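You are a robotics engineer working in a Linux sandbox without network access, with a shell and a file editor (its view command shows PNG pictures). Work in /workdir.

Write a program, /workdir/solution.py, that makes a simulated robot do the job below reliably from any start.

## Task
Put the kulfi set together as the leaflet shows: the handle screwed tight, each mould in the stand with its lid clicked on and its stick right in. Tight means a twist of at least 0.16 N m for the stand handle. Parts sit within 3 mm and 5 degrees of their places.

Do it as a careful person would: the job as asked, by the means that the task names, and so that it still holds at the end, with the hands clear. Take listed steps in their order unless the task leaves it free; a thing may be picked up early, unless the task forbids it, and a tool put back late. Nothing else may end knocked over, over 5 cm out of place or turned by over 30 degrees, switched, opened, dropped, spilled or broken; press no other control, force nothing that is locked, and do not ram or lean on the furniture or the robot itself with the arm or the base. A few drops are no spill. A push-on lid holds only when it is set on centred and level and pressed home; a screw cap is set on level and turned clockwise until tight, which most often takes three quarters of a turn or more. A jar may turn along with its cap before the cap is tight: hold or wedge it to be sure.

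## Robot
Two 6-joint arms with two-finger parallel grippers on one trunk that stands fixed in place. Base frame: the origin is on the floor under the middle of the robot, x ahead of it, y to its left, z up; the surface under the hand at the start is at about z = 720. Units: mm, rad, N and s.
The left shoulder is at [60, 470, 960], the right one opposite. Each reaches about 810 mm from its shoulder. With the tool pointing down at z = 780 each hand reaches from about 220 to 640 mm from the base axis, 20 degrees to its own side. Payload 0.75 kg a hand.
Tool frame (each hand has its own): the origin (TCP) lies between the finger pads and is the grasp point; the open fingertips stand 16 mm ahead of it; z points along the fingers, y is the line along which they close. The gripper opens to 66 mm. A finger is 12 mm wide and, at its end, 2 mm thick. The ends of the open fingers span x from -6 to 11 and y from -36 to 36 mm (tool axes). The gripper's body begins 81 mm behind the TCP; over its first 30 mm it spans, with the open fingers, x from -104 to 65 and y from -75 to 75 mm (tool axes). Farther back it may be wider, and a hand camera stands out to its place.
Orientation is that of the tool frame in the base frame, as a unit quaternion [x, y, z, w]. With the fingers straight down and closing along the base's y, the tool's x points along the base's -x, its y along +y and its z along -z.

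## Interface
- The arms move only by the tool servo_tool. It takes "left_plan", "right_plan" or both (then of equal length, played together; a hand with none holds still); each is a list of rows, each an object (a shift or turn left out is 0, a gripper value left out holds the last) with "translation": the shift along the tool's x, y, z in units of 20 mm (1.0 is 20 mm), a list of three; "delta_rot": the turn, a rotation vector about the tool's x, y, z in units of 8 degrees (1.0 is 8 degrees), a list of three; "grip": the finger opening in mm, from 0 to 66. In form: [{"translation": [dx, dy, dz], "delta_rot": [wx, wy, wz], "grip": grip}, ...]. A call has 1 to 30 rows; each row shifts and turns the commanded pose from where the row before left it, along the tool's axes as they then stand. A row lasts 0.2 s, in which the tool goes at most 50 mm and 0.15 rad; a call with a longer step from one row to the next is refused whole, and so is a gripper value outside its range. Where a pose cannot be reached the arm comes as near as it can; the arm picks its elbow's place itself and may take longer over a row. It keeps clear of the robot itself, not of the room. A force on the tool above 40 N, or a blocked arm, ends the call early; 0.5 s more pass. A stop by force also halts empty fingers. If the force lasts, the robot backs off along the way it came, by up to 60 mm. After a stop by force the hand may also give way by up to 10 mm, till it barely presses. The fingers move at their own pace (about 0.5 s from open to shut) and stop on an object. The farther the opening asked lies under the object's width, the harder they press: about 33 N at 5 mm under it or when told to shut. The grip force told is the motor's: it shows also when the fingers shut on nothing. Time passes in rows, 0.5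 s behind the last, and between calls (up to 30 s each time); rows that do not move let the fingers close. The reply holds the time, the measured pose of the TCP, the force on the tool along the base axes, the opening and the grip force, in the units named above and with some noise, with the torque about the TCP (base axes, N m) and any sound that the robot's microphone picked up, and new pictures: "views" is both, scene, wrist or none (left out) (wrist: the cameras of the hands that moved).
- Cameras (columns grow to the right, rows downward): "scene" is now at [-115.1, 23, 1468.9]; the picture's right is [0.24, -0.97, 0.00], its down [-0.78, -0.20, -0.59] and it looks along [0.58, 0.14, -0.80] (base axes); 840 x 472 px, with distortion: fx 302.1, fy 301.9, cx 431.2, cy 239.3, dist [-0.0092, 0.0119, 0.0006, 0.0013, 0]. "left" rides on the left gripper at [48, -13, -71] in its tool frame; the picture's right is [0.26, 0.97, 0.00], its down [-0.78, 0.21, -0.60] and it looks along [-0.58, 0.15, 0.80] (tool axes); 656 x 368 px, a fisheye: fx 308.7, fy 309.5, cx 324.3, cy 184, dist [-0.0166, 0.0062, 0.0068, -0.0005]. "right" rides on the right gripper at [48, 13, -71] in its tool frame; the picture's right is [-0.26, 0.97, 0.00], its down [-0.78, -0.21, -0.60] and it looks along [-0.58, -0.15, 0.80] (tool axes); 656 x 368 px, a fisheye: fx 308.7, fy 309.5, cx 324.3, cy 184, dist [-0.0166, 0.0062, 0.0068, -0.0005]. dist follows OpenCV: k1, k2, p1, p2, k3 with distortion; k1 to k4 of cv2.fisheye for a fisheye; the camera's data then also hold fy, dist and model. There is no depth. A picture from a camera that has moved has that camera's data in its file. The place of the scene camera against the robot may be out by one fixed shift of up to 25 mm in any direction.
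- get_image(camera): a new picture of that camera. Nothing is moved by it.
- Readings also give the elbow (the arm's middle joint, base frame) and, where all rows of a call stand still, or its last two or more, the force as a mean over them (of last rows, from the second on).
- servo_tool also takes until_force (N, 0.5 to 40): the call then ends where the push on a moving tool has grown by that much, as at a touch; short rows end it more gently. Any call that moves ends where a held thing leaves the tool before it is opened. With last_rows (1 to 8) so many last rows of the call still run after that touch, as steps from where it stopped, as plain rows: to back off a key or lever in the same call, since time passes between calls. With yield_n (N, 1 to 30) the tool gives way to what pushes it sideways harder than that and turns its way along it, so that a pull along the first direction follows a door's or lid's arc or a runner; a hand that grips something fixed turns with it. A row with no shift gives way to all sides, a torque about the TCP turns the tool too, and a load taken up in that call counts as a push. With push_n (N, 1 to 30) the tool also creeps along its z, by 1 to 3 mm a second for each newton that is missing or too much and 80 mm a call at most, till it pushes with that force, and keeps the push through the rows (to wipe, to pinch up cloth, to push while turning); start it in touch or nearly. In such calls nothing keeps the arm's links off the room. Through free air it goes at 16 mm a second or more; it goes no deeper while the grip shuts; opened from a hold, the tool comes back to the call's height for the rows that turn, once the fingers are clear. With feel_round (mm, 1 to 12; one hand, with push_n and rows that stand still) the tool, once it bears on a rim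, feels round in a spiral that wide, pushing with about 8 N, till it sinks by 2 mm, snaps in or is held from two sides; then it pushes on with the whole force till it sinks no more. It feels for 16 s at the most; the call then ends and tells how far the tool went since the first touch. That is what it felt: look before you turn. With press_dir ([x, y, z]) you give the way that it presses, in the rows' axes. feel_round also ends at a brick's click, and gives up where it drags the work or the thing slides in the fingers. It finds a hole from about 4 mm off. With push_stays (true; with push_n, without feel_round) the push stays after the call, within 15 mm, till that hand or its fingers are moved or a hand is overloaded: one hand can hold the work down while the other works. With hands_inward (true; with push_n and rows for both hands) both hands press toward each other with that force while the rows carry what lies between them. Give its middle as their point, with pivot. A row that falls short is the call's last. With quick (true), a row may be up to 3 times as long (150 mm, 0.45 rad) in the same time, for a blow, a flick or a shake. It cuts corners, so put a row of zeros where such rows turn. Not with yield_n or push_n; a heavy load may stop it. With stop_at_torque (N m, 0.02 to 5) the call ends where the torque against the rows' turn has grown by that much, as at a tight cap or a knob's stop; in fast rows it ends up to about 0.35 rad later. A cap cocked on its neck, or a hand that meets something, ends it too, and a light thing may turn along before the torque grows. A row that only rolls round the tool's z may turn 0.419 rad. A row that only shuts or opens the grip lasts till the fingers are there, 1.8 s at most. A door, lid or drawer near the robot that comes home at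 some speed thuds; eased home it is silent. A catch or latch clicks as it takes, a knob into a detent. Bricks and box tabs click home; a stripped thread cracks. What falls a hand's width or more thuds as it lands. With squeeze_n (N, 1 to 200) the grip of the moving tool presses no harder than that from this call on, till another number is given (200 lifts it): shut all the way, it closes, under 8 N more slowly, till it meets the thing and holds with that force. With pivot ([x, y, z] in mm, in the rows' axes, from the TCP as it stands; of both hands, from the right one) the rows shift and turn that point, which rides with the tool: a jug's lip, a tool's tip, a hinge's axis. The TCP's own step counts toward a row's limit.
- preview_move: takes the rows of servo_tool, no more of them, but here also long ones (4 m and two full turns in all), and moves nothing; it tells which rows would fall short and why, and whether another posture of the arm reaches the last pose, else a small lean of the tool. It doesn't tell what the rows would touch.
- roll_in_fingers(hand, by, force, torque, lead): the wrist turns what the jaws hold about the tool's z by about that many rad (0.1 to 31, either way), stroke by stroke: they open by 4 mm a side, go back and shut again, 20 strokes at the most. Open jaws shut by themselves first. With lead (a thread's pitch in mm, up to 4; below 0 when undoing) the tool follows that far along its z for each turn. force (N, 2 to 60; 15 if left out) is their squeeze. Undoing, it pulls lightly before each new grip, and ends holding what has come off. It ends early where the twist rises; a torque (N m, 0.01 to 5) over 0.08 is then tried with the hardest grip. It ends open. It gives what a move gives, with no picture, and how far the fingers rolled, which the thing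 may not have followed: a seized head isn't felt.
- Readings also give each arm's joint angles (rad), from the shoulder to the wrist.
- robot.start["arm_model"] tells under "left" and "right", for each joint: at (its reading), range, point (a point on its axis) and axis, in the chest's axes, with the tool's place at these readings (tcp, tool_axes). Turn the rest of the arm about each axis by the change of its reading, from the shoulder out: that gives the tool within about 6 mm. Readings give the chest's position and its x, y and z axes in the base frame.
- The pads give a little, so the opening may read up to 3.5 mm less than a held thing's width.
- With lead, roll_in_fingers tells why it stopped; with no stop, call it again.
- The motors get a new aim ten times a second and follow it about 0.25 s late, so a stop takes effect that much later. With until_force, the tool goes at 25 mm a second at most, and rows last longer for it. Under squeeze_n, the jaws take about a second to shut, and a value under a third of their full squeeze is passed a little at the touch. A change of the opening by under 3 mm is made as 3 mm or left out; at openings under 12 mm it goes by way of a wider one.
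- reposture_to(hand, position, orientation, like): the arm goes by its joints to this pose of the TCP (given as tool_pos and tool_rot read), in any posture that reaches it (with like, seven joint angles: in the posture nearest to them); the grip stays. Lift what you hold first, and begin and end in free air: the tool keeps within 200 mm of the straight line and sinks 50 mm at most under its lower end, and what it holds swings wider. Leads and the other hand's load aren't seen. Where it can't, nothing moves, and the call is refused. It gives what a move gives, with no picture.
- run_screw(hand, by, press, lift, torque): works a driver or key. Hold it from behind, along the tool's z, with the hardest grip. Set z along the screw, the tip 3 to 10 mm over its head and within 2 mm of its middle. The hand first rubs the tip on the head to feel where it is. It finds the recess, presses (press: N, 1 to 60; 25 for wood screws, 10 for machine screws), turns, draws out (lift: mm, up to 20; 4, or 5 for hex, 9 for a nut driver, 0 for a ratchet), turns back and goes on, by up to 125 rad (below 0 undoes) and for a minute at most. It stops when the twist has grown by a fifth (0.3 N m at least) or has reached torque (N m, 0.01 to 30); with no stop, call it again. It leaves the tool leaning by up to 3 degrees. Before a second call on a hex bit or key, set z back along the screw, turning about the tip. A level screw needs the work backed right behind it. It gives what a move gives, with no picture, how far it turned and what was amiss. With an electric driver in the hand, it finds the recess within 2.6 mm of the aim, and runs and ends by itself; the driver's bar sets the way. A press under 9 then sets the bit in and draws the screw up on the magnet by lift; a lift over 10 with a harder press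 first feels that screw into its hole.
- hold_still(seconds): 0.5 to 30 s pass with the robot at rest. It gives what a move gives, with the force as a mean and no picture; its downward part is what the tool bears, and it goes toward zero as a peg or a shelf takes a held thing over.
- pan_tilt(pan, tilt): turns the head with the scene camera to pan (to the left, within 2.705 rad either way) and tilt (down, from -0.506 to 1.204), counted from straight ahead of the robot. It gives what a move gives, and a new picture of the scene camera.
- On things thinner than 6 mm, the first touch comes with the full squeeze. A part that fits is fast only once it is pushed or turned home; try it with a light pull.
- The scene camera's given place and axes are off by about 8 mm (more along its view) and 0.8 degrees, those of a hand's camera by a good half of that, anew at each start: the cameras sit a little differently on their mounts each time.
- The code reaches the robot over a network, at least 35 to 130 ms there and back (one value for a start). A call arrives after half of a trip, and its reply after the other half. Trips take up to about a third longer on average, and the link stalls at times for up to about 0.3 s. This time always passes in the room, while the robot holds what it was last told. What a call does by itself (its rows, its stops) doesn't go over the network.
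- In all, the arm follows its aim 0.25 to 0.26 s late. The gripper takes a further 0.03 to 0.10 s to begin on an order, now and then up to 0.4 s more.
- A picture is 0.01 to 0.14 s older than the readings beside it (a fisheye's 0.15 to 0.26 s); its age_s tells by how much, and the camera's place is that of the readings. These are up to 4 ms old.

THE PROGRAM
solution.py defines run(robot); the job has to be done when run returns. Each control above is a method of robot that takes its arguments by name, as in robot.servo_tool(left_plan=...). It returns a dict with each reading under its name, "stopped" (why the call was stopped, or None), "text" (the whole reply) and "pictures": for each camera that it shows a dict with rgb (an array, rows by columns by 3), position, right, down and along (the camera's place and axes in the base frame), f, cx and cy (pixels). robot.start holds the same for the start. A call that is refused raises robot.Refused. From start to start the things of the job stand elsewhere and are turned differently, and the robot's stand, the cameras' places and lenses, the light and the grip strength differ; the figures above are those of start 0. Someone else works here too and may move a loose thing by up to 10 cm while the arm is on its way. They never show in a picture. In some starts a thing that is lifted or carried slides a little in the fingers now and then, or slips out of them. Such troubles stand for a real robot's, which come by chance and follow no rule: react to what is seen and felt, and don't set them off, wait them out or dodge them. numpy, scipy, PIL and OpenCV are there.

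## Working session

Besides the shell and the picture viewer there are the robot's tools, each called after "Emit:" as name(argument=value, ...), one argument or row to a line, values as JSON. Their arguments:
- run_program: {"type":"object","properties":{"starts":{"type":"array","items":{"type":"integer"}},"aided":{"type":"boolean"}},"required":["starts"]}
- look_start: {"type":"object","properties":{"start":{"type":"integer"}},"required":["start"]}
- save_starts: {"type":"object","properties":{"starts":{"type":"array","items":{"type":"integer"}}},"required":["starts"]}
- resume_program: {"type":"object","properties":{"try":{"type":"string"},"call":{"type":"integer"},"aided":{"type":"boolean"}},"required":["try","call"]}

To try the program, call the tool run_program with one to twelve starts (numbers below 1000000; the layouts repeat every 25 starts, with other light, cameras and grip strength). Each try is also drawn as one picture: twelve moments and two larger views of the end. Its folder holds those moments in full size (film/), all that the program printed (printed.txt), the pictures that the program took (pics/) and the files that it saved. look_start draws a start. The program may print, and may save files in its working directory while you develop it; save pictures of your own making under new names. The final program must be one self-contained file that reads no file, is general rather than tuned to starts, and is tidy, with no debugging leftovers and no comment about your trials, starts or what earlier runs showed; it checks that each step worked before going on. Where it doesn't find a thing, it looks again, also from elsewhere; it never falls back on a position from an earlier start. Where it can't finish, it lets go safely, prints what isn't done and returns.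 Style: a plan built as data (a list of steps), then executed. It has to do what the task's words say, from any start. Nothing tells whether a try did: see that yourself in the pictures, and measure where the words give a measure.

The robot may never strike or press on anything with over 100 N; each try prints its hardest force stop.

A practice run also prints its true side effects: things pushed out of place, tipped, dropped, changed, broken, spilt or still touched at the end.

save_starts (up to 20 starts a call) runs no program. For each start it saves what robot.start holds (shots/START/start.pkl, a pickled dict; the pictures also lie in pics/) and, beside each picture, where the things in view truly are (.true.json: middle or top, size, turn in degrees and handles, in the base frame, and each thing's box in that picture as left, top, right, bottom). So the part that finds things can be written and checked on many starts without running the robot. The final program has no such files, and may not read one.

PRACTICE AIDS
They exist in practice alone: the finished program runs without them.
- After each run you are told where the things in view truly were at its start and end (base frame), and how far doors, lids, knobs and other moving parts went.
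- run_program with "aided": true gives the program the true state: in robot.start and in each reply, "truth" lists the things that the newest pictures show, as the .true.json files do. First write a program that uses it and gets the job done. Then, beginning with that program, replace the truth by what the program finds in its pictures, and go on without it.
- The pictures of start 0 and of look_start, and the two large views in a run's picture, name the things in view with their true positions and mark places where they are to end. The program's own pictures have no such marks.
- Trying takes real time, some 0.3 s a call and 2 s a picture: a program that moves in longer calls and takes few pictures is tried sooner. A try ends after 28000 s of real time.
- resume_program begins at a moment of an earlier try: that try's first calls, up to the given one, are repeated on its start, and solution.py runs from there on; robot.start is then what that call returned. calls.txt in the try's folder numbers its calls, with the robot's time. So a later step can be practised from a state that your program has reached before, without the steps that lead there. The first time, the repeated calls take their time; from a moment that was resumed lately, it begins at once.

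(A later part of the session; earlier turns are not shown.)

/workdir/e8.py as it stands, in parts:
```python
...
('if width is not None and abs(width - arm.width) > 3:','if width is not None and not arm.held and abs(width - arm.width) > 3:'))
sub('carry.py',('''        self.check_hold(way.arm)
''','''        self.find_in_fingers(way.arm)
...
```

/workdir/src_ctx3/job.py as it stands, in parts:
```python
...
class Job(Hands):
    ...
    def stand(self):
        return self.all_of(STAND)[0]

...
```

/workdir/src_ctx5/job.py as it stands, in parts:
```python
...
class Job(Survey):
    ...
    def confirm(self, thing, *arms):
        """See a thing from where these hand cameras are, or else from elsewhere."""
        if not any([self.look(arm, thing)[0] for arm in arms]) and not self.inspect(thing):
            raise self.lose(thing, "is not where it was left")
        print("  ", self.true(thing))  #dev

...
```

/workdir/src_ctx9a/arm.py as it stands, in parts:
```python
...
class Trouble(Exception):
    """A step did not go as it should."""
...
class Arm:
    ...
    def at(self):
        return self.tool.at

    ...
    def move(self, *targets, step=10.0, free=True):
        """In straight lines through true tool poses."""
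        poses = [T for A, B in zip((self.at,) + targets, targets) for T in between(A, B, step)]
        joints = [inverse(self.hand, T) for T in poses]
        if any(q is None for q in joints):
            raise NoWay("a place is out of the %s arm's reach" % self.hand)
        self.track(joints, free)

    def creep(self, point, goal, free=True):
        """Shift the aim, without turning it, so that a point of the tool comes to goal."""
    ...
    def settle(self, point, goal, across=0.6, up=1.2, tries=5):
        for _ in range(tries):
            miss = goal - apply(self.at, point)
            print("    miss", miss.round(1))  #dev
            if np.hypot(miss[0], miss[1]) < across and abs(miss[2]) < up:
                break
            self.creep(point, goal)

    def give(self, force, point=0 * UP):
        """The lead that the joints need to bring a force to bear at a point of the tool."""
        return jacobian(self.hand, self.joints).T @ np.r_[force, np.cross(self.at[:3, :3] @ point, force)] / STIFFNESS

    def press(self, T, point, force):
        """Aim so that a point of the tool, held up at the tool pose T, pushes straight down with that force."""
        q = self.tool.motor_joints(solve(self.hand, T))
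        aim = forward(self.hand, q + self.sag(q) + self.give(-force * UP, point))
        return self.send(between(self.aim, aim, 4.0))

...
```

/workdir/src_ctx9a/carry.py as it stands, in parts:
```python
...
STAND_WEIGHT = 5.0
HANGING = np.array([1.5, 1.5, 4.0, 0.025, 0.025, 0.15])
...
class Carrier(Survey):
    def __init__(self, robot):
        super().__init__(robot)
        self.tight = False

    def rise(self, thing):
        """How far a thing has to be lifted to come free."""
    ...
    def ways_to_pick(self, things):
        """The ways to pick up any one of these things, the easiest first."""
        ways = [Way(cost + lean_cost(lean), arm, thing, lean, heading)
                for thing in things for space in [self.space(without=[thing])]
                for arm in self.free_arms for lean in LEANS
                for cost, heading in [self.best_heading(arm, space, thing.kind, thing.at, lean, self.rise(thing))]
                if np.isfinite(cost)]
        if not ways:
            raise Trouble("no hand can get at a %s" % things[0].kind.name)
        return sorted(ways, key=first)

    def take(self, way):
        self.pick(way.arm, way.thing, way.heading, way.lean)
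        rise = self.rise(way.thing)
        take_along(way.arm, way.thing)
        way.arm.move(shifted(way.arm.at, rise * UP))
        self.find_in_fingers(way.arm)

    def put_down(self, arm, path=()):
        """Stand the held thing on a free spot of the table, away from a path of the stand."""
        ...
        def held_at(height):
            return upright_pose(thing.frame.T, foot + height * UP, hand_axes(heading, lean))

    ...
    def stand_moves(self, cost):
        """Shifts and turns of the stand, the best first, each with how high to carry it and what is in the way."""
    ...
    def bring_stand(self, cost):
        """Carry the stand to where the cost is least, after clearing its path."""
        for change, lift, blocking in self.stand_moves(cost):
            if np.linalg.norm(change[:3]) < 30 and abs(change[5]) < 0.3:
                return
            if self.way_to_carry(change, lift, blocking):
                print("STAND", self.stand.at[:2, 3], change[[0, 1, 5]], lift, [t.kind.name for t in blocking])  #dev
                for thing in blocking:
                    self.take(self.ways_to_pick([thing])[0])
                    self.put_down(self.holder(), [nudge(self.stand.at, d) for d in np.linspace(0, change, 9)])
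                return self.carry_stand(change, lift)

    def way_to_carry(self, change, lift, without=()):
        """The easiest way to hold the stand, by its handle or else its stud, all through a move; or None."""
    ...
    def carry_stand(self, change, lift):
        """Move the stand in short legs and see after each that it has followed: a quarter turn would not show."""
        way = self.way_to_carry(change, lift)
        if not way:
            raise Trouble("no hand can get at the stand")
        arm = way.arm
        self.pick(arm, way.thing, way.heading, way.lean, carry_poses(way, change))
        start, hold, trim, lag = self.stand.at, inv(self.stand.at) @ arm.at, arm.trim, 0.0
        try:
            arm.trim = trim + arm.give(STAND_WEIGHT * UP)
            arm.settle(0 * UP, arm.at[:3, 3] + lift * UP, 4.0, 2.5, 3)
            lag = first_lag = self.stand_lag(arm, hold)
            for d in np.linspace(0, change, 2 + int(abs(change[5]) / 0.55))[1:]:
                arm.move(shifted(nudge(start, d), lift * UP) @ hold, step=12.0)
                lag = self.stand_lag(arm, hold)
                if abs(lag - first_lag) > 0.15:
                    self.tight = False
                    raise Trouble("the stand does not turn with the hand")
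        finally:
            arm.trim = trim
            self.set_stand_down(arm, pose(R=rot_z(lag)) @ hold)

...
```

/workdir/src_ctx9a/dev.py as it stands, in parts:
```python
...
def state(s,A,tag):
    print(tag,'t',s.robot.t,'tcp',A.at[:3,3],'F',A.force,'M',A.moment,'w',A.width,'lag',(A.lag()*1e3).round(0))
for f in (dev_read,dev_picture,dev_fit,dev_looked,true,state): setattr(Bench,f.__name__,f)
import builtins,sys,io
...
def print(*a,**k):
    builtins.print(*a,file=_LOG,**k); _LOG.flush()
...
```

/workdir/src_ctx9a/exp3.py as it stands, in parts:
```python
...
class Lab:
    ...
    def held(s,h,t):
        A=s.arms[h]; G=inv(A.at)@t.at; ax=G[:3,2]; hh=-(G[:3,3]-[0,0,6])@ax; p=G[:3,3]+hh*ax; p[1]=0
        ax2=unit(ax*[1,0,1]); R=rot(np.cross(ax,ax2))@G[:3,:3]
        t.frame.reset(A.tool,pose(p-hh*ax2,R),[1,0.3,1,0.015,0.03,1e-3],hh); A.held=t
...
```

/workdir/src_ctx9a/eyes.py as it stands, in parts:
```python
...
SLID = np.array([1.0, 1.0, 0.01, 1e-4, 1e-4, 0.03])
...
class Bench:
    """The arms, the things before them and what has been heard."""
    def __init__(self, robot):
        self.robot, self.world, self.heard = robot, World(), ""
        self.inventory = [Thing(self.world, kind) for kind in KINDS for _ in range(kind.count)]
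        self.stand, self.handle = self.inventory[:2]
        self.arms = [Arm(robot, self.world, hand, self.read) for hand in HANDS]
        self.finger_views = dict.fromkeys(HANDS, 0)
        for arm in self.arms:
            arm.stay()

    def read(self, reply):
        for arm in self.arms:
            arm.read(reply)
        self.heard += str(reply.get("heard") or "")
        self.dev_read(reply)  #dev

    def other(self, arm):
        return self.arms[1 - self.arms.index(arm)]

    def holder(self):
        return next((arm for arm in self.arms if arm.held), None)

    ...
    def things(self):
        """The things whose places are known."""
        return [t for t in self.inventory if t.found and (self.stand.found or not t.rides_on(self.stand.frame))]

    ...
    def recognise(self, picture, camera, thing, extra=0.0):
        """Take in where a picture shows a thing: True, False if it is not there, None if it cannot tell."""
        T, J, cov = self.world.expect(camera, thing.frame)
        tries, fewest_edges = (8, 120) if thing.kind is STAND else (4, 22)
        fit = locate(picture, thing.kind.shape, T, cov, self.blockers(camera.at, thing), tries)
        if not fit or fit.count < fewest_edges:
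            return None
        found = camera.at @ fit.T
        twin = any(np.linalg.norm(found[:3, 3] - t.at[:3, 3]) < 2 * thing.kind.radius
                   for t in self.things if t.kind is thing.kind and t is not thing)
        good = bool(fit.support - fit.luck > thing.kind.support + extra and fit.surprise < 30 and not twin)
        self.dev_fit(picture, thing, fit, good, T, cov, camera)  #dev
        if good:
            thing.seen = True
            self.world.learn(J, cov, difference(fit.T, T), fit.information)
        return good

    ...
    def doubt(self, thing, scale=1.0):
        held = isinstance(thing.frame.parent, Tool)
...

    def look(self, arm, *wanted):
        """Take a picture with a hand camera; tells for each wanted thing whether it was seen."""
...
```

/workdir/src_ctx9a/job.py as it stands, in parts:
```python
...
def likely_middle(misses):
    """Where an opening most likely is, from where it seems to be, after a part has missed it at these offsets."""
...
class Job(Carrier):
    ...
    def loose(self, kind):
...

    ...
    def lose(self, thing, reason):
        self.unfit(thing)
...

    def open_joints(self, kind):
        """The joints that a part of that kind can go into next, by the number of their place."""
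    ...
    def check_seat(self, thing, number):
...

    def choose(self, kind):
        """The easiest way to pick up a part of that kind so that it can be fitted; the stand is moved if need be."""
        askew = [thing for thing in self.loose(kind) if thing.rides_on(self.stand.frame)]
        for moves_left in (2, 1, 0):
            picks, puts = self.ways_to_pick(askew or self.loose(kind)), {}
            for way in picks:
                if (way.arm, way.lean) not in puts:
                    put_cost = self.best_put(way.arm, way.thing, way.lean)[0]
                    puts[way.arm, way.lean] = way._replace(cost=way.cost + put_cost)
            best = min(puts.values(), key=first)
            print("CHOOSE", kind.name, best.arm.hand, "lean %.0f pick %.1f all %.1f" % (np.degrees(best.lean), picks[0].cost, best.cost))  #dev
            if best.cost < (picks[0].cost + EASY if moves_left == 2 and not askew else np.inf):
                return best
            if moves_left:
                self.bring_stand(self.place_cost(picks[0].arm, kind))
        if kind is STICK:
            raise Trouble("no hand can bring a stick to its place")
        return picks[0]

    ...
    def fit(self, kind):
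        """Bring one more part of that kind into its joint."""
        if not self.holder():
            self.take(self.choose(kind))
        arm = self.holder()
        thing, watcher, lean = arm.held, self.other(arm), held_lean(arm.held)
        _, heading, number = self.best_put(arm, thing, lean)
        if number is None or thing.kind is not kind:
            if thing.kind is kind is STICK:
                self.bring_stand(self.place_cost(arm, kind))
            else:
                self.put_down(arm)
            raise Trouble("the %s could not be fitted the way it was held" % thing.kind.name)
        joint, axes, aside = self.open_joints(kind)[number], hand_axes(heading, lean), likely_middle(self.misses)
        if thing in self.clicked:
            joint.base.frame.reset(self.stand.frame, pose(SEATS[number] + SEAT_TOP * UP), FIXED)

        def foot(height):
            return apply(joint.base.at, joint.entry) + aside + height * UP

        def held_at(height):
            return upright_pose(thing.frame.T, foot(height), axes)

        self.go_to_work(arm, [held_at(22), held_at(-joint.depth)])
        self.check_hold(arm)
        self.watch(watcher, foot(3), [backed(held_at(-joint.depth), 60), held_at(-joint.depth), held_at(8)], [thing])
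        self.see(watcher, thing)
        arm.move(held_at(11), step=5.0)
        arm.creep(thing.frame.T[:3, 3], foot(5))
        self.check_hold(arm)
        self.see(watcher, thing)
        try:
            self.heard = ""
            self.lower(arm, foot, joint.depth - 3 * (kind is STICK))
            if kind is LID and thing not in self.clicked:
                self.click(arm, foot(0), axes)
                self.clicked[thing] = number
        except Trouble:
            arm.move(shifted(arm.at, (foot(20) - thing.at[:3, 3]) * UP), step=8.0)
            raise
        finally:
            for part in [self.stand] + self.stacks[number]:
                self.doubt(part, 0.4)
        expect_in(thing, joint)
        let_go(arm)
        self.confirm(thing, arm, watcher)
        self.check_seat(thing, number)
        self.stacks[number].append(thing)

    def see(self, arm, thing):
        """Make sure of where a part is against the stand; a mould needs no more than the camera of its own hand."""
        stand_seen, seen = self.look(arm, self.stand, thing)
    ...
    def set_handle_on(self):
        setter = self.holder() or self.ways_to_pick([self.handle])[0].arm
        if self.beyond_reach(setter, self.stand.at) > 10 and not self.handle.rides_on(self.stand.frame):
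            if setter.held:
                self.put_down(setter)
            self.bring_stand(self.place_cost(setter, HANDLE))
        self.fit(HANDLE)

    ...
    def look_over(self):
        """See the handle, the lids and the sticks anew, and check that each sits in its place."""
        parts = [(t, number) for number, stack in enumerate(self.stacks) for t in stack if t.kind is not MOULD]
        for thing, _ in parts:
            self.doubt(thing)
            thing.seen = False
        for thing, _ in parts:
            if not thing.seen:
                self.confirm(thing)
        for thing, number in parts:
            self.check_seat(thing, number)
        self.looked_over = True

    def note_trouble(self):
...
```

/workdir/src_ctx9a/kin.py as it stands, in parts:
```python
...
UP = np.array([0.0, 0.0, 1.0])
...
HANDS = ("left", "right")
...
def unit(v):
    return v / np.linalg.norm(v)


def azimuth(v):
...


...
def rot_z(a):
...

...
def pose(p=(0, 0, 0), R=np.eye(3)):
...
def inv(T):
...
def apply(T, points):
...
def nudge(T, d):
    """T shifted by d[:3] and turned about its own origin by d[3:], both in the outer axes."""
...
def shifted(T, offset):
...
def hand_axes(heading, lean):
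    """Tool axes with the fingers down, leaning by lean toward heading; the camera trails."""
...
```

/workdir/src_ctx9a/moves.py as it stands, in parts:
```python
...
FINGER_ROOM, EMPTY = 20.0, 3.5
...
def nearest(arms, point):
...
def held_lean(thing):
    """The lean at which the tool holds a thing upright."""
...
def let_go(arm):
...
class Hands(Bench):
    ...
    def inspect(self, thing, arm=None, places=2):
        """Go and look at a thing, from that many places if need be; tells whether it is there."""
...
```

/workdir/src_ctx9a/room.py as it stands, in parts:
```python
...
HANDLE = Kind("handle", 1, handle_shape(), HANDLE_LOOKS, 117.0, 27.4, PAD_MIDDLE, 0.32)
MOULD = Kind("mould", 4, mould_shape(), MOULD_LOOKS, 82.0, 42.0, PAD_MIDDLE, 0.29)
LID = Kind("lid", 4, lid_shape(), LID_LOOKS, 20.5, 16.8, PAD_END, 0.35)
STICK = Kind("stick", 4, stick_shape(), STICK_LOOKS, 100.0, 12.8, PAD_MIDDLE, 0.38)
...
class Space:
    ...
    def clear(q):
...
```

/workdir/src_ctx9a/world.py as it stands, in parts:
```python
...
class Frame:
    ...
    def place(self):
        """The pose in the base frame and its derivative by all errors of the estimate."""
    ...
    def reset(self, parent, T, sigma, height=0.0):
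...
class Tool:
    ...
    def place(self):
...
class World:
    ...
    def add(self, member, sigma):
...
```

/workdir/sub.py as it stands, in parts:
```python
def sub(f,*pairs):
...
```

```bash
cd /workdir && cat > e9.py <<'E'
from sub import sub
sub('carry.py',
('''        self.tight = False

    def rise''','''        self.tight = self.shaken = False

    def rise'''),
('''        if not ways:
            raise Trouble("no hand can get at a %s" % things[0].kind.name)
        return sorted(ways, key=first)
''','''        return sorted(ways, key=first)
'''),
('''        for change, lift, blocking in self.stand_moves(cost):
            if np.linalg.norm(change[:3]) < 30 and abs(change[5]) < 0.3:
                return
            if self.way_to_carry(change, lift, blocking):
''','''        can_be_cleared = lru_cache(lambda thing: bool(self.ways_to_pick([thing])))
        for change, lift, blocking in self.stand_moves(cost):
            if np.linalg.norm(change[:3]) < 30 and abs(change[5]) < 0.3:
                return
            if all(map(can_be_cleared, blocking)) and self.way_to_carry(change, lift, blocking):
'''),
('''                for thing in blocking:
                    self.take(self.ways_to_pick([thing])[0])
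                    self.put_down(self.holder(), [nudge(self.stand.at, d) for d in np.linspace(0, change, 9)])
                return''','''                while ways := self.ways_to_pick(blocking):
                    self.take(ways[0])
                    self.put_down(ways[0].arm, [nudge(self.stand.at, d) for d in np.linspace(0, change, 9)])
                    blocking.remove(ways[0].thing)
                if blocking:
                    raise Trouble("the path of the stand cannot be cleared")
                return'''),
)
s=open('src/carry.py').read()
i=s.index('        start, hold, trim, lag =')
s=s[:i]+'''        start, trim, self.shaken = self.stand.at, arm.trim, True
        taken = hold = inv(start) @ arm.at
        try:
            arm.trim = trim + arm.give(STAND_WEIGHT * UP)
            arm.settle(0 * UP, arm.at[:3, 3] + lift * UP, 4.0, 2.5, 3)
            arm.press(arm.at, 0 * UP, 0)
            lifted = hold = self.see_hold(arm, hold)
            for d in np.linspace(0, change, 2 + int(abs(change[5]) / 0.55))[1:]:
                arm.move(shifted(nudge(start, d), lift * UP) @ taken, step=12.0)
                hold = self.see_hold(arm, hold)
                if abs(azimuth((hold @ inv(lifted))[:3, 0])) > 0.15:
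                    self.tight = False
                    raise Trouble("the stand does not turn with the hand")
        finally:
            arm.trim = trim
            self.set_stand_down(arm, hold)

    def see_hold(self, arm, hold):
        """The pose of the hand in the axes of the stand that it holds, seen anew; it has been hold."""
        self.stand.frame.reset(self.world.table, inv(self.world.table.at) @ arm.at @ inv(hold), HANGING, hold[2, 3])
        if arm.width < EMPTY or self.look(arm, self.stand)[0] is False:
            raise Trouble("the stand is no longer in the fingers")
        self.state(arm, "hanging z %.1f tilt %s lag %.3f" % (self.stand.frame.T[2, 3], (self.stand.at[:2, 2] * 171).round(1), azimuth((inv(self.stand.at) @ arm.at @ inv(hold))[:3, 0])))  #dev
        return inv(self.stand.at) @ arm.at

    def set_stand_down(self, arm, hold):
        """Lower the stand until it is seen to stand flat: let go on an edge, it would jolt the moulds."""
        def flat():
            T = arm.at @ inv(hold)
            return pose(np.r_[T[:2, 3], self.world.table.at[2, 3]], rot_z(azimuth(T[:3, 0])))

        with suppress(Trouble):
            if arm.width > EMPTY:
                arm.move(flat() @ hold, step=3.0, free=False)
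            for _ in range(4):
                hold = self.see_hold(arm, hold)
                miss = (flat() @ hold - arm.at)[:3, 3]
                print("    level", miss)  #dev
                if np.hypot(miss[0], miss[1]) < 2.0 and miss[2] > -1.2:
                    break
                arm.creep(0 * UP, arm.at[:3, 3] + miss - 0.5 * UP, free=False)
        self.stand.frame.reset(self.world.table, inv(self.world.table.at) @ flat(), 3 * SLID)
        self.state(arm, "down"); knob = apply(arm.at @ inv(hold), hold[2, 3] * UP); self.dev_release(arm)  #dev
        let_go(arm)
        self.confirm(self.stand, arm)
        print("    released", knob - apply(self.stand.at, hold[2, 3] * UP))  #dev
'''
open('src/carry.py','w').write(s)
sub('dev.py',('for f in (dev_read,','def dev_release(s,arm): pass\nfor f in (dev_release,dev_read,'))
sub('eyes.py',
('''        self.finger_views = dict.fromkeys(HANDS, 0)
''','''        self.finger_views, self.just_seen = dict.fromkeys(HANDS, 0), set()
'''),
('''            thing.seen = True
''','''            thing.seen = True
            self.just_seen.add(thing)
'''))
sub('job.py',
('''    def choose(self, kind):''','''    def get_at(self, things):
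        """The ways to pick up one of these things; where there is none, the stand makes room for the next attempt."""
        ways = self.ways_to_pick(things)
        if not ways:
            kind, spot = things[0].kind, things[0].at[:3, 3]
            place_cost = self.place_cost(nearest(self.arms, spot), kind)
            room = min(np.linalg.norm(self.stand.at[:3, 3] - spot) + 70, 280)
            self.bring_stand(lambda T: place_cost(T) + max(0.0, room - np.linalg.norm(T[:3, 3] - spot)) / 8)
            raise Trouble("no hand could get at a %s" % kind.name)
        return ways

    def choose(self, kind):'''),
('picks, puts = self.ways_to_pick(askew','picks, puts = self.get_at(askew'),
('self.ways_to_pick([self.handle])[0].arm','self.get_at([self.handle])[0].arm'),
('''            self.take(self.choose(kind))
''','''            way = self.choose(kind)
            if self.shaken:
                self.look_over()
            self.take(way)
'''),
('''        if number is None or thing.kind is not kind:
''','''        if number is None or thing.kind not in (kind, STICK):
'''),
('''        thing, watcher, lean = arm.held, self.other(arm), held_lean(arm.held)
''','''        thing, lean = arm.held, held_lean(arm.held)
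'''),
('''        joint, axes, aside = self.open_joints(kind)[number], hand_axes(heading, lean), likely_middle(self.misses)
''','''        self.insert(arm, number, hand_axes(heading, lean))

    def insert(self, arm, number, axes):
        """Put the held part into the joint at that place, with the tool at these axes and the other hand watching."""
        thing, kind, watcher = arm.held, arm.held.kind, self.other(arm)
        joint, aside = self.open_joints(kind)[number], likely_middle(self.misses)
'''),
('''        self.see(watcher, thing)
        arm.move(held_at(11), step=5.0)
''','''        self.see(watcher, thing)
        if self.misses and joint.base is not self.stand and thing not in self.clicked:
            self.look(watcher, joint.base)
            self.check_seat(joint.base, number)
        arm.move(held_at(11), step=5.0)
'''),
('''        self.stacks[number].append(thing)

    def see(''','''        self.stacks[number].append(thing)
        self.looked_over = False

    def see('''),
('''        """See the handle, the lids and the sticks anew, and check that each sits in its place."""
        parts = [(t, number) for number, stack in enumerate(self.stacks) for t in stack if t.kind is not MOULD]
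        for thing, _ in parts:
            self.doubt(thing)
            thing.seen = False
        for thing, _ in parts:
            if not thing.seen:
                self.confirm(thing)
        for thing, number in parts:
            self.check_seat(thing, number)
        self.looked_over = True
''','''        """See the parts on the stand anew, but for moulds under lids, and check that each sits in its place."""
        parts = [(t, number) for number, stack in enumerate(self.stacks) for t in stack
                 if t.kind is not MOULD or number not in self.clicked.values()]
        self.just_seen.clear()
        for thing, _ in parts:
            self.doubt(thing, 0.6)
        for thing, number in parts:
            if not (thing in self.just_seen or self.inspect(thing) or thing.kind is MOULD):
                raise self.lose(thing, "is not where it was left")
            self.check_seat(thing, number)
        self.shaken, self.looked_over = False, True
'''))
E
python3 e9.py; grep -n "^import\|^from" src/kin.py; cat > src/exp17.py <<'E'
_DONE=set()
def dev_release(J,arm):
    stage=sum(not J.loose(k) for k in (HANDLE,MOULD,LID))
    if stage>=2 and stage not in _DONE and arm.width>EMPTY:
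        _DONE.add(stage); d=unit(arm.at[:3,0]*(1,1,0))
        arm.creep(0*UP,arm.at[:3,3]-14*d+6*UP,free=False); print('PROVOKED',stage,J.robot.n)
Bench.dev_release=dev_release
E
cat dry.py
```

```text
4:from these fits where the things are and how far the arms' readings are off. One hand works while the other one
7:from collections import Counter, namedtuple
8:from contextlib import suppress
9:from functools import lru_cache, partial
11:import cv2
12:import numpy as np
13:from scipy.ndimage import map_coordinates
14:from scipy.sparse.csgraph import dijkstra
15:from scipy.spatial import ConvexHull
16:from scipy.spatial.transform import Rotation
"""offline dry run of the planning with a perfect arm and no pictures"""
import sys,time,pickle,traceback,io,contextlib
import numpy as np
import solution as S
from solution import *
from t14 import truth
class Fake:
    class Refused(Exception): pass
    def __init__(s,n):
        s.start=pickle.load(open(f'shots/{n}/start.pkl','rb')); s.start['truth']=list({(t['name'],tuple(t['centre'])):t for m in (n%25,n%25+25,n%25+50) for t in truth(m)}.values()); s.t=0
        s.aim={h:forward(h,read_joints(s.start,h)) for h in HANDS}; s.w=dict.fromkeys(HANDS,66.); s.q={h:solve(h,s.aim[h]) for h in HANDS}; s.rolls=0
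    def reply(s,**k):
        r=dict(stopped=None,time=round(s.t,1)); r.update(k)
        for h in HANDS:
            T,P,_=chain(h,s.q[h]); r.update({h+'_tool_pos':T[:3,3],h+'_tool_rot':Rotation.from_matrix(T[:3,:3]).as_quat(),h+'_joint angles':np.insert(s.q[h]*MIRROR[h],2,0),h+'_elbow':P[2],h+'_gripper_width':s.w[h],h+'_force':[0,0,0],h+'_moment':[0,0,0.5*(s.rolls>=2)]})
        return r
    def reposture_to(s,hand,**k): s.aim[hand]=forward(hand,s.q[hand]); s.t+=1; return s.reply()
    def get_image(s,camera): return dict(pictures={camera:s.start['pictures'][camera]})
    def pan_tilt(s,**k): return s.reply()
    def servo_tool(s,**k):
        for h in HANDS:
            for r in k.get(h+'_plan',[]):
                w=np.radians(8)*np.array(r.get('delta_rot',[0,0,0.])); assert np.linalg.norm(w)<0.15 or (np.abs(w[:2]).max()<1e-6 and not any(r['translation'])),r
                s.aim[h]=s.aim[h]@pose(20*np.array(r['translation']),rot(w)); g=gravity_torques(h,s.q[h]); a=solve(h,s.aim[h])-SAG_PER_LOAD*g; F=FRICTION+FRICTION_PER_LOAD*abs(g); s.q[h]=np.clip(s.q[h],a-F,a+F); s.t+=0.2
                if 'grip' in r:
                    s.w[h]=r['grip']
                    if r['grip']==0:
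                        p=forward(h,s.q[h])[:3,3]; t=min(s.J.things,key=lambda t:np.linalg.norm(apply(t.at,t.kind.grip_height*UP)-p)); s.w[h]=t.kind.grip_width-1
        s.t+=0.6
        if 'stop_at_torque' in k:
            s.rolls+=1
            if s.rolls>=2: s.J.handle.frame.T[2,3]=HUB_TOP; return s.reply(stopped='torque')
        return s.reply(heard='snap')
def look(s,arm,*w):
    s.robot.r.pics=getattr(s.robot.r,'pics',0)+1
    for t in w: t.seen=True
    return [True]*len(w)
def spot(s,look,places,count=8):
    out=[]
    for t in R.start['truth']:
        k={**TRUE_KINDS,'stick block':BLOCK,'leaflet':LEAFLET}.get(t['name'])
        if k and look is k.looks[0]:
            T=pose([*t['centre'][:2],720],rot_z(np.radians(t['yaw']+90*(k is LEAFLET))))@pose([-96*(k is LEAFLET),0,0])@look.rest; out.append((0.9,T))
    return out or [(0.9,pose([760,0,720]))]*(look is LEAFLET.looks[0])
Overview.spot=spot; import builtins; S.print=print=builtins.print; run=S._run
Bench.look=look; Bench.dev_read=lambda s,r:None; S.checkpoint=lambda *a:None
init=Job.__init__
def init2(s,r): init(s,r); r.r.J=s
Job.__init__=init2
for n in map(int,sys.argv[1:]):
    R=Fake(n); t=time.time(); o=io.StringIO()
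    with contextlib.redirect_stdout(o):
        try: run(R)
        except Exception as e: print('FAIL',repr(e)); print(''.join('FAIL '+l+'\n' for l in traceback.format_exc().split('\n')[-12:] if 'File' in l))
    print('==',n,'cpu %.0f robot %.0f pics %d'%(time.time()-t,R.t,getattr(R,'pics',0)))
    print(' | '.join(l.replace('CHOOSE ','').replace('lean ','').replace('pick ','').replace('put ','').replace('left','L').replace('right','R') for l in o.getvalue().split('\n') if l.startswith(('CHOOSE','STAND','FAIL','TROUBLE','Not done'))))
```

```bash
cd /workdir && python3 - <<'E'
from sub import sub
sub('job.py',('self.insert(arm, number, hand_axes(heading, lean))','self.insert(arm, number, arm.at[:3, :3] if thing in self.clicked else hand_axes(heading, lean))'))
E
./mk.sh dev exp17 && (python3 dry.py 1 & python3 dry.py 13 & python3 dry.py 19; wait) 2>&1 | cut -c1-700
```

```text
== 1 cpu 67 robot 890 pics 226
handle L 12 0.0 all 0.0 | mould L 24 0.0 all 0.9 | mould L 24 0.0 all 1.1 | mould L 24 0.0 all 1.6 | STAND [402.  41.] [ 0.    0.   -2.62] 15.0 [] | mould L 24 0.0 all 1.1 | mould L 24 0.0 all 1.2 | lid R 12 0.0 all 0.0 | lid R 12 0.0 all 0.7 | lid R 35 0.0 all 2.8 | STAND [401.93  41.14] [-20.71 -77.27  -2.62] 15.0 [] | TROUBLE 226 t 486.0 click lid 3 on: a place is out of the L arm's reach | lid R 0 0.0 all 0.1 | lid L 0 3.0 all inf | STAND [381.34 -36.09] [40.   69.28 -2.62] 15.0 [] | lid L 12 0.7 all 0.7 | stick R 12 0.0 all 0.0 | stick R 35 0.0 all 1.1 | stick R 35 0.0 all 1.9 | STAND [421.24  33.09] [-56.57 -56.57   2.36] 15.0 [] | stick R 12 0.0 all 0.0 | stick R 12 0.0 all 0.0
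== 19 cpu 70 robot 830 pics 223
STAND [589.  35.] [-212.5    56.94    0.52] 15.0 ['mould'] | handle L 12 0.0 all 0.0 | mould L 24 0.0 all 0.6 | mould L 24 0.0 all 1.0 | mould L 24 0.0 all 1.3 | STAND [376.65  91.44] [0.   0.   1.83] 15.0 [] | mould L 24 0.0 all 1.1 | mould L 24 0.0 all 1.3 | mould L 24 0.0 all 1.3 | lid R 12 0.0 all 0.3 | lid R 24 0.0 all 0.7 | lid L 35 0.0 all 1.9 | STAND [376.64  91.22] [ -28.47 -106.25    2.36] 15.0 [] | lid R 0 0.0 all 0.1 | lid R 12 0.1 all 0.2 | stick R 12 0.0 all 0.0 | stick R 12 0.0 all 0.1 | stick R 12 0.1 all 1.2 | stick R -12 0.1 all 4.0 | STAND [348.25 -15.09] [0.   0.   1.83] 15.0 [] | stick R 24 0.1 all 0.1
== 13 cpu 71 robot 880 pics 223
STAND [511. -18.] [-77.78  77.78  -0.52] 15.0 ['mould'] | handle L 12 0.0 all 0.0 | mould R 24 0.0 all 0.1 | mould L 24 0.0 all 0.5 | mould L 24 0.0 all 1.2 | STAND [433.94  61.28] [-17.68  17.68   1.83] 15.0 [] | mould L 24 0.0 all 1.0 | mould L 24 0.0 all 1.4 | mould L 24 0.0 all 1.4 | lid R 12 0.0 all 0.4 | lid R 35 0.0 all 1.7 | STAND [416.2   78.87] [ -72.5  -125.57   -3.14] 15.0 [] | lid R 12 0.0 all 0.0 | lid R 0 0.0 all 0.3 | lid R 12 0.3 all 0.6 | stick R 0 0.1 all 0.1 | stick R 0 0.0 all 0.1 | stick R 0 0.1 all 0.2 | stick R 35 0.0 all 6.0 | STAND [343.73 -46.56] [0.   0.   1.57] 15.0 [] | stick R 0 0.0 all 0.2
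```

Emit:
run_program(
  starts=[98,101,94,113,99,47,48,72],
  aided=true,
)

```text
start 98: the program ran to its end; ended at 1098 s after 691 calls; force stops 0; side effects: none; picture: runs/038_start98/film.png
truly, at the start (base frame, mm): kulfi stand middle [467.0, 16.0, 754.0], turned -20.0 degrees; kulfi mould middle [391.0, 219.0, 765.0], turned -90.0 degrees; kulfi stick middle [502.0, -206.0, 785.0], turned -74.0 degrees; kulfi mould middle [340.0, 344.0, 765.0], turned -87.0 degrees; kulfi stick middle [516.0, -254.0, 785.0], turned -74.0 degrees; kulfi mould middle [528.0, 205.0, 765.0], turned 72.0 degrees; kulfi stick middle [530.0, -302.0, 785.0], turned -74.0 degrees; kulfi mould middle [506.0, 319.0, 765.0], turned 147.0 degrees; kulfi stick middle [542.0, -350.0, 785.0], turned -74.0 degrees; mould lid middle [321.0, -39.0, 731.0], turned -63.0 degrees; mould lid middle [278.0, -240.0, 731.0], turned -71.0 degrees; mould lid middle [416.0, -138.0, 731.0], turned -108.0 degrees; mould lid middle [309.0, -140.0, 731.0], turned -96.0 degrees; stand handle middle [622.0, 193.0, 785.0], turned -127.0 degrees; stick block middle [522.0, -277.0, 740.0], turned -74.0 degrees
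truly, at the end (base frame, mm): kulfi stand middle [320.0, 19.0, 754.0], turned 148.0 degrees; kulfi mould middle [262.0, 4.0, 773.0], turned -33.0 degrees; kulfi stick middle [307.0, 76.0, 811.0], turned 126.0 degrees; kulfi mould middle [307.0, 76.0, 773.0], turned 4.0 degrees; kulfi stick middle [379.0, 32.0, 811.0], turned 162.0 degrees; kulfi mould middle [334.0, -39.0, 773.0], turned 179.0 degrees; kulfi stick middle [262.0, 5.0, 811.0], turned -42.0 degrees; kulfi mould middle [378.0, 32.0, 773.0], turned -17.0 degrees; kulfi stick middle [334.0, -39.0, 811.0], turned -44.0 degrees; mould lid middle [262.0, 4.0, 818.0], turned -26.0 degrees; mould lid middle [307.0, 76.0, 818.0], turned 162.0 degrees; mould lid middle [334.0, -39.0, 818.0], turned 1.0 degrees; mould lid middle [378.0, 32.0, 818.0], turned -74.0 degrees; stand handle middle [320.0, 19.0, 839.0], turned 16.0 degrees; stick block middle [523.0, -277.0, 740.0], turned -74.0 degrees
TROUBLE 373 t 615.2 click lid 2 on: the lid does not go in
The kulfi set is put together.

start 101: the program ran to its end; ended at 1072 s after 649 calls; force stops 1, the hardest at 40 N; side effects: none; picture: runs/038_start101/film.png
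truly, at the start (base frame, mm): kulfi stand middle [402.0, 41.0, 754.0], turned -175.0 degrees; kulfi mould middle [354.0, 186.0, 765.0], turned 106.0 degrees; kulfi stick middle [561.0, -151.0, 785.0], turned -111.0 degrees; kulfi mould middle [314.0, 305.0, 765.0], turned -104.0 degrees; kulfi stick middle [543.0, -197.0, 785.0], turned -111.0 degrees; kulfi mould middle [431.0, 241.0, 765.0], turned 71.0 degrees; kulfi stick middle [525.0, -244.0, 785.0], turned -111.0 degrees; kulfi mould middle [376.0, 416.0, 765.0], turned 6.0 degrees; kulfi stick middle [506.0, -289.0, 785.0], turned -111.0 degrees; mould lid middle [256.0, -12.0, 731.0], turned -103.0 degrees; mould lid middle [279.0, -214.0, 731.0], turned -114.0 degrees; mould lid middle [313.0, -126.0, 731.0], turned -82.0 degrees; mould lid middle [401.0, -116.0, 731.0], turned -101.0 degrees; stand handle middle [503.0, 202.0, 785.0], turned -110.0 degrees; stick block middle [535.0, -219.0, 740.0], turned -111.0 degrees
truly, at the end (base frame, mm): kulfi stand middle [397.0, -40.0, 754.0], turned -46.0 degrees; kulfi mould middle [337.0, -40.0, 773.0], turned 152.0 degrees; kulfi stick middle [337.0, -40.0, 811.0], turned -100.0 degrees; kulfi mould middle [398.0, 19.0, 773.0], turned -74.0 degrees; kulfi stick middle [398.0, 19.0, 811.0], turned 71.0 degrees; kulfi mould middle [396.0, -100.0, 773.0], turned -106.0 degrees; kulfi stick middle [396.0, -100.0, 811.0], turned -4.0 degrees; kulfi mould middle [456.0, -41.0, 773.0], turned -47.0 degrees; kulfi stick middle [456.0, -41.0, 811.0], turned 20.0 degrees; mould lid middle [396.0, -100.0, 818.0], turned 176.0 degrees; mould lid middle [456.0, -41.0, 818.0], turned 4.0 degrees; mould lid middle [337.0, -40.0, 818.0], turned -139.0 degrees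; mould lid middle [398.0, 19.0, 818.0], turned 159.0 degrees; stand handle middle [397.0, -40.0, 839.0], turned 1.0 degrees
TROUBLE 358 t 611.4 click lid 3 on: stopped in row 4 (right hand): the force on the tool passed its limit at 40 N (the readings ar
The kulfi set is put together.

start 94: the program ran to its end; ended at 1223 s after 746 calls; force stops 3, the hardest at 40 N; side effects: none; picture: runs/038_start94/film.png
truly, at the start (base frame, mm): kulfi stand middle [589.0, 35.0, 754.0], turned 130.0 degrees; kulfi mould middle [418.0, 38.0, 765.0], turned -121.0 degrees; kulfi stick middle [570.0, -135.0, 785.0], turned -96.0 degrees; kulfi mould middle [404.0, 305.0, 765.0], turned 108.0 degrees; kulfi stick middle [565.0, -184.0, 785.0], turned -96.0 degrees; kulfi mould middle [562.0, 210.0, 765.0], turned -150.0 degrees; kulfi stick middle [559.0, -234.0, 785.0], turned -96.0 degrees; kulfi mould middle [430.0, 214.0, 765.0], turned 17.0 degrees; kulfi stick middle [552.0, -282.0, 785.0], turned -96.0 degrees; mould lid middle [385.0, -63.0, 731.0], turned -65.0 degrees; mould lid middle [370.0, -147.0, 731.0], turned -87.0 degrees; mould lid middle [466.0, -132.0, 731.0], turned -74.0 degrees; mould lid middle [426.0, -235.0, 731.0], turned -121.0 degrees; stand handle middle [497.0, 240.0, 785.0], turned -91.0 degrees
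truly, at the end (base frame, mm): kulfi stand middle [351.0, -32.0, 754.0], turned 77.0 degrees; kulfi mould middle [382.0, -83.0, 773.0], turned -73.0 degrees; kulfi stick middle [381.0, -83.0, 811.0], turned -67.0 degrees; kulfi mould middle [300.0, -63.0, 773.0], turned -139.0 degrees; kulfi stick middle [300.0, -64.0, 811.0], turned -80.0 degrees; kulfi mould middle [400.0, 0.0, 773.0], turned 137.0 degrees; kulfi stick middle [400.0, 1.0, 811.0], turned 107.0 degrees; kulfi mould middle [319.0, 18.0, 773.0], turned 27.0 degrees; kulfi stick middle [319.0, 19.0, 811.0], turned 130.0 degrees; mould lid middle [300.0, -63.0, 818.0], turned -59.0 degrees; mould lid middle [319.0, 18.0, 818.0], turned 121.0 degrees; mould lid middle [382.0, -83.0, 818.0], turned 53.0 degrees; mould lid middle [400.0, 0.0, 818.0], turned 61.0 degrees; stand handle middle [351.0, -32.0, 839.0], turned -130.0 degrees
TROUBLE 59 t 115.8 set the handle on the stand: stopped in row 3 (left hand): the force on the tool passed its limit at 40 N (the 
TROUBLE 80 t 141.7 set the handle on the stand: stopped in row 4 (left hand): the force on the tool passed its limit at 40 N (the 
TROUBLE 98 t 164.9 set the handle on the stand: stopped in row 4 (left hand): the force on the tool passed its limit at 40 N (the 
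The kulfi set is put together.

start 113: the program ran to its end; ended at 1143 s after 696 calls; force stops 1, the hardest at 40 N; side effects: none; picture: runs/038_start113/film.png
truly, at the start (base frame, mm): kulfi stand middle [511.0, -18.0, 754.0], turned -149.0 degrees; kulfi mould middle [292.0, 57.0, 765.0], turned -65.0 degrees; kulfi stick middle [522.0, -212.0, 785.0], turned -82.0 degrees; kulfi mould middle [309.0, 370.0, 765.0], turned 164.0 degrees; kulfi stick middle [528.0, -262.0, 785.0], turned -82.0 degrees; kulfi mould middle [491.0, 178.0, 765.0], turned -148.0 degrees; kulfi stick middle [535.0, -311.0, 785.0], turned -82.0 degrees; kulfi mould middle [414.0, 131.0, 765.0], turned 12.0 degrees; kulfi stick middle [540.0, -360.0, 785.0], turned -82.0 degrees; mould lid middle [338.0, -110.0, 731.0], turned -106.0 degrees; mould lid middle [313.0, -184.0, 731.0], turned -86.0 degrees; mould lid middle [419.0, -166.0, 731.0], turned -77.0 degrees; mould lid middle [403.0, -254.0, 731.0], turned -77.0 degrees; stand handle middle [566.0, 209.0, 785.0], turned -56.0 degrees
truly, at the end (base frame, mm): kulfi stand middle [335.0, -31.0, 754.0], turned -108.0 degrees; kulfi mould middle [362.0, -84.0, 773.0], turned 72.0 degrees; kulfi stick middle [308.0, 22.0, 811.0], turned 141.0 degrees; kulfi mould middle [388.0, -3.0, 773.0], turned -137.0 degrees; kulfi stick middle [389.0, -3.0, 811.0], turned 95.0 degrees; kulfi mould middle [283.0, -58.0, 773.0], turned -50.0 degrees; kulfi stick middle [283.0, -58.0, 811.0], turned -85.0 degrees; kulfi mould middle [309.0, 22.0, 773.0], turned 71.0 degrees; kulfi stick middle [362.0, -84.0, 811.0], turned -14.0 degrees; mould lid middle [362.0, -84.0, 818.0], turned -85.0 degrees; mould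 lid middle [309.0, 22.0, 818.0], turned 164.0 degrees; mould lid middle [283.0, -58.0, 818.0], turned -67.0 degrees; mould lid middle [388.0, -3.0, 818.0], turned 84.0 degrees; stand handle middle [335.0, -31.0, 839.0], turned -10.0 degrees; stick block middle [531.0, -285.0, 740.0], turned -82.0 degrees
TROUBLE 63 t 124.5 set the handle on the stand: stopped in row 5 (right hand): the force on the tool passed its limit at 40 N (the
The kulfi set is put together.

start 99: the program ran to its end; ended at 1157 s after 722 calls; force stops 1, the hardest at 40 N; side effects: none; picture: runs/038_start99/film.png
truly, at the start (base frame, mm): kulfi stand middle [540.0, -8.0, 754.0], turned -117.0 degrees; kulfi mould middle [511.0, 235.0, 765.0], turned -47.0 degrees; kulfi stick middle [582.0, -221.0, 785.0], turned -147.0 degrees; kulfi mould middle [516.0, 311.0, 765.0], turned 136.0 degrees; kulfi stick middle [540.0, -248.0, 785.0], turned -147.0 degrees; kulfi mould middle [566.0, 131.0, 765.0], turned 65.0 degrees; kulfi stick middle [498.0, -275.0, 785.0], turned -147.0 degrees; kulfi mould middle [679.0, 233.0, 765.0], turned -83.0 degrees; kulfi stick middle [455.0, -300.0, 785.0], turned -147.0 degrees; mould lid middle [413.0, 40.0, 731.0], turned -155.0 degrees; mould lid middle [311.0, -111.0, 731.0], turned -123.0 degrees; mould lid middle [427.0, -97.0, 731.0], turned -95.0 degrees; mould lid middle [399.0, -178.0, 731.0], turned -135.0 degrees; stand handle middle [700.0, 111.0, 785.0], turned -146.0 degrees; stick block middle [520.0, -261.0, 740.0], turned -147.0 degrees
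truly, at the end (base frame, mm): kulfi stand middle [336.0, -29.0, 754.0], turned 173.0 degrees; kulfi mould middle [372.0, -77.0, 773.0], turned -169.0 degrees; kulfi stick middle [299.0, 18.0, 811.0], turned 94.0 degrees; kulfi mould middle [300.0, 18.0, 773.0], turned 23.0 degrees; kulfi stick middle [382.0, 7.0, 811.0], turned 91.0 degrees; kulfi mould middle [383.0, 7.0, 773.0], turned -23.0 degrees; kulfi stick middle [290.0, -65.0, 811.0], turned -110.0 degrees; kulfi mould middle [289.0, -65.0, 773.0], turned 13.0 degrees; kulfi stick middle [373.0, -77.0, 811.0], turned -57.0 degrees; mould lid middle [372.0, -77.0, 818.0], turned -4.0 degrees; mould lid middle [289.0, -65.0, 818.0], turned 19.0 degrees; mould lid middle [383.0, 7.0, 818.0], turned 75.0 degrees; mould lid middle [300.0, 18.0, 818.0], turned 99.0 degrees; stand handle middle [336.0, -29.0, 839.0], turned 41.0 degrees; stick block middle [519.0, -261.0, 740.0], turned -147.0 degrees
TROUBLE 61 t 109.9 set the handle on the stand: stopped in row 6 (right hand): the force on the tool passed its limit at 40 N (the
TROUBLE 103 t 179.3 set the handle on the stand: the stand is not where it was left
TROUBLE 125 t 227.4 set the handle on the stand: the handle does not go in
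The kulfi set is put together.

start 47: the program ran to its end; ended at 1052 s after 650 calls; force stops 0; side effects: none; picture: runs/038_start47/film.png
truly, at the start (base frame, mm): kulfi stand middle [472.0, 11.0, 754.0], turned 5.0 degrees; kulfi mould middle [310.0, 112.0, 765.0], turned 8.0 degrees; kulfi stick middle [611.0, -152.0, 785.0], turned -87.0 degrees; kulfi mould middle [339.0, 286.0, 765.0], turned 66.0 degrees; kulfi stick middle [614.0, -202.0, 785.0], turned -87.0 degrees; kulfi mould middle [585.0, 121.0, 765.0], turned 82.0 degrees; kulfi stick middle [617.0, -252.0, 785.0], turned -87.0 degrees; kulfi mould middle [461.0, 239.0, 765.0], turned -19.0 degrees; kulfi stick middle [618.0, -300.0, 785.0], turned -87.0 degrees; mould lid middle [410.0, -127.0, 731.0], turned -102.0 degrees; mould lid middle [390.0, -257.0, 731.0], turned -88.0 degrees; mould lid middle [503.0, -120.0, 731.0], turned -82.0 degrees; mould lid middle [474.0, -249.0, 731.0], turned -86.0 degrees; stand handle middle [563.0, 238.0, 785.0], turned -104.0 degrees; stick block middle [615.0, -225.0, 740.0], turned -87.0 degrees; leaflet middle [751.0, 163.0, 853.0], turned -75.0 degrees
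truly, at the end (base frame, mm): kulfi stand middle [356.0, 9.0, 754.0], turned -101.0 degrees; kulfi mould middle [323.0, 59.0, 773.0], turned -131.0 degrees; kulfi stick middle [307.0, -24.0, 811.0], turned -56.0 degrees; kulfi mould middle [307.0, -24.0, 773.0], turned -38.0 degrees; kulfi stick middle [324.0, 59.0, 811.0], turned 166.0 degrees; kulfi mould middle [406.0, 43.0, 773.0], turned -11.0 degrees; kulfi stick middle [390.0, -40.0, 811.0], turned 60.0 degrees; kulfi mould middle [390.0, -40.0, 773.0], turned 153.0 degrees; kulfi stick middle [406.0, 44.0, 811.0], turned 73.0 degrees; mould lid middle [390.0, -40.0, 818.0], turned 6.0 degrees; mould lid middle [323.0, 59.0, 818.0], turned -174.0 degrees; mould lid middle [307.0, -24.0, 818.0], turned -51.0 degrees; mould lid middle [406.0, 43.0, 818.0], turned 93.0 degrees; stand handle middle [356.0, 9.0, 839.0], turned 133.0 degrees
The kulfi set is put together.

start 48: the program ran to its end; ended at 1027 s after 644 calls; force stops 0; side effects: none; picture: runs/038_start48/film.png
truly, at the start (base frame, mm): kulfi stand middle [467.0, 16.0, 754.0], turned -20.0 degrees; kulfi mould middle [391.0, 219.0, 765.0], turned -90.0 degrees; kulfi stick middle [502.0, -206.0, 785.0], turned -74.0 degrees; kulfi mould middle [340.0, 344.0, 765.0], turned -87.0 degrees; kulfi stick middle [516.0, -254.0, 785.0], turned -74.0 degrees; kulfi mould middle [528.0, 205.0, 765.0], turned 72.0 degrees; kulfi stick middle [530.0, -302.0, 785.0], turned -74.0 degrees; kulfi mould middle [506.0, 319.0, 765.0], turned 147.0 degrees; kulfi stick middle [542.0, -350.0, 785.0], turned -74.0 degrees; mould lid middle [321.0, -39.0, 731.0], turned -63.0 degrees; mould lid middle [278.0, -240.0, 731.0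], turned -71.0 degrees; mould lid middle [416.0, -138.0, 731.0], turned -108.0 degrees; mould lid middle [309.0, -141.0, 731.0], turned -96.0 degrees; stand handle middle [622.0, 193.0, 785.0], turned -127.0 degrees; stick block middle [522.0, -277.0, 740.0], turned -74.0 degrees; leaflet middle [755.0, -82.0, 853.0], turned -104.0 degrees
truly, at the end (base frame, mm): kulfi stand middle [328.0, -7.0, 754.0], turned 66.0 degrees; kulfi mould middle [307.0, 48.0, 773.0], turned -105.0 degrees; kulfi stick middle [307.0, 49.0, 811.0], turned 130.0 degrees; kulfi mould middle [384.0, 14.0, 773.0], turned -52.0 degrees; kulfi stick middle [384.0, 15.0, 811.0], turned 148.0 degrees; kulfi mould middle [350.0, -62.0, 773.0], turned 157.0 degrees; kulfi stick middle [350.0, -61.0, 811.0], turned -24.0 degrees; kulfi mould middle [273.0, -29.0, 773.0], turned -175.0 degrees; kulfi stick middle [272.0, -29.0, 811.0], turned -100.0 degrees; mould lid middle [273.0, -29.0, 818.0], turned -78.0 degrees; mould lid middle [307.0, 48.0, 818.0], turned 175.0 degrees; mould lid middle [350.0, -62.0, 818.0], turned -51.0 degrees; mould lid middle [384.0, 14.0, 818.0], turned 52.0 degrees; stand handle middle [328.0, -7.0, 839.0], turned -68.0 degrees; stick block middle [523.0, -277.0, 740.0], turned -74.0 degrees
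The kulfi set is put together.

start 72: the program ran to its end; ended at 1115 s after 683 calls; force stops 0; side effects: none; picture: runs/038_start72/film.png
truly, at the start (base frame, mm): kulfi stand middle [472.0, 11.0, 754.0], turned 5.0 degrees; kulfi mould middle [310.0, 112.0, 765.0], turned 8.0 degrees; kulfi stick middle [611.0, -152.0, 785.0], turned -87.0 degrees; kulfi mould middle [339.0, 286.0, 765.0], turned 66.0 degrees; kulfi stick middle [614.0, -202.0, 785.0], turned -87.0 degrees; kulfi mould middle [585.0, 121.0, 765.0], turned 82.0 degrees; kulfi stick middle [617.0, -252.0, 785.0], turned -87.0 degrees; kulfi mould middle [461.0, 239.0, 765.0], turned -19.0 degrees; kulfi stick middle [618.0, -300.0, 785.0], turned -87.0 degrees; mould lid middle [410.0, -127.0, 731.0], turned -102.0 degrees; mould lid middle [390.0, -257.0, 731.0], turned -88.0 degrees; mould lid middle [503.0, -120.0, 731.0], turned -82.0 degrees; mould lid middle [474.0, -249.0, 731.0], turned -86.0 degrees; stand handle middle [563.0, 238.0, 785.0], turned -104.0 degrees; stick block middle [615.0, -225.0, 740.0], turned -87.0 degrees
truly, at the end (base frame, mm): kulfi stand middle [338.0, -7.0, 754.0], turned -115.0 degrees; kulfi mould middle [318.0, 49.0, 773.0], turned -115.0 degrees; kulfi stick middle [283.0, -28.0, 811.0], turned -53.0 degrees; kulfi mould middle [282.0, -28.0, 773.0], turned -160.0 degrees; kulfi stick middle [318.0, 49.0, 811.0], turned 146.0 degrees; kulfi mould middle [394.0, 13.0, 773.0], turned -65.0 degrees; kulfi stick middle [358.0, -63.0, 811.0], turned 59.0 degrees; kulfi mould middle [358.0, -63.0, 773.0], turned 132.0 degrees; kulfi stick middle [394.0, 12.0, 811.0], turned 59.0 degrees; mould lid middle [358.0, -63.0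, 818.0], turned -30.0 degrees; mould lid middle [318.0, 49.0, 818.0], turned 78.0 degrees; mould lid middle [282.0, -27.0, 818.0], turned -47.0 degrees; mould lid middle [394.0, 13.0, 818.0], turned 78.0 degrees; stand handle middle [338.0, -7.0, 839.0], turned 134.0 degrees
TROUBLE 31 t 67.8 set the handle on the stand: the stand is not where it was
TROUBLE 152 t 281.6 screw the handle tight: the handle is not to be seen at the stand
The kulfi set is put together.
```

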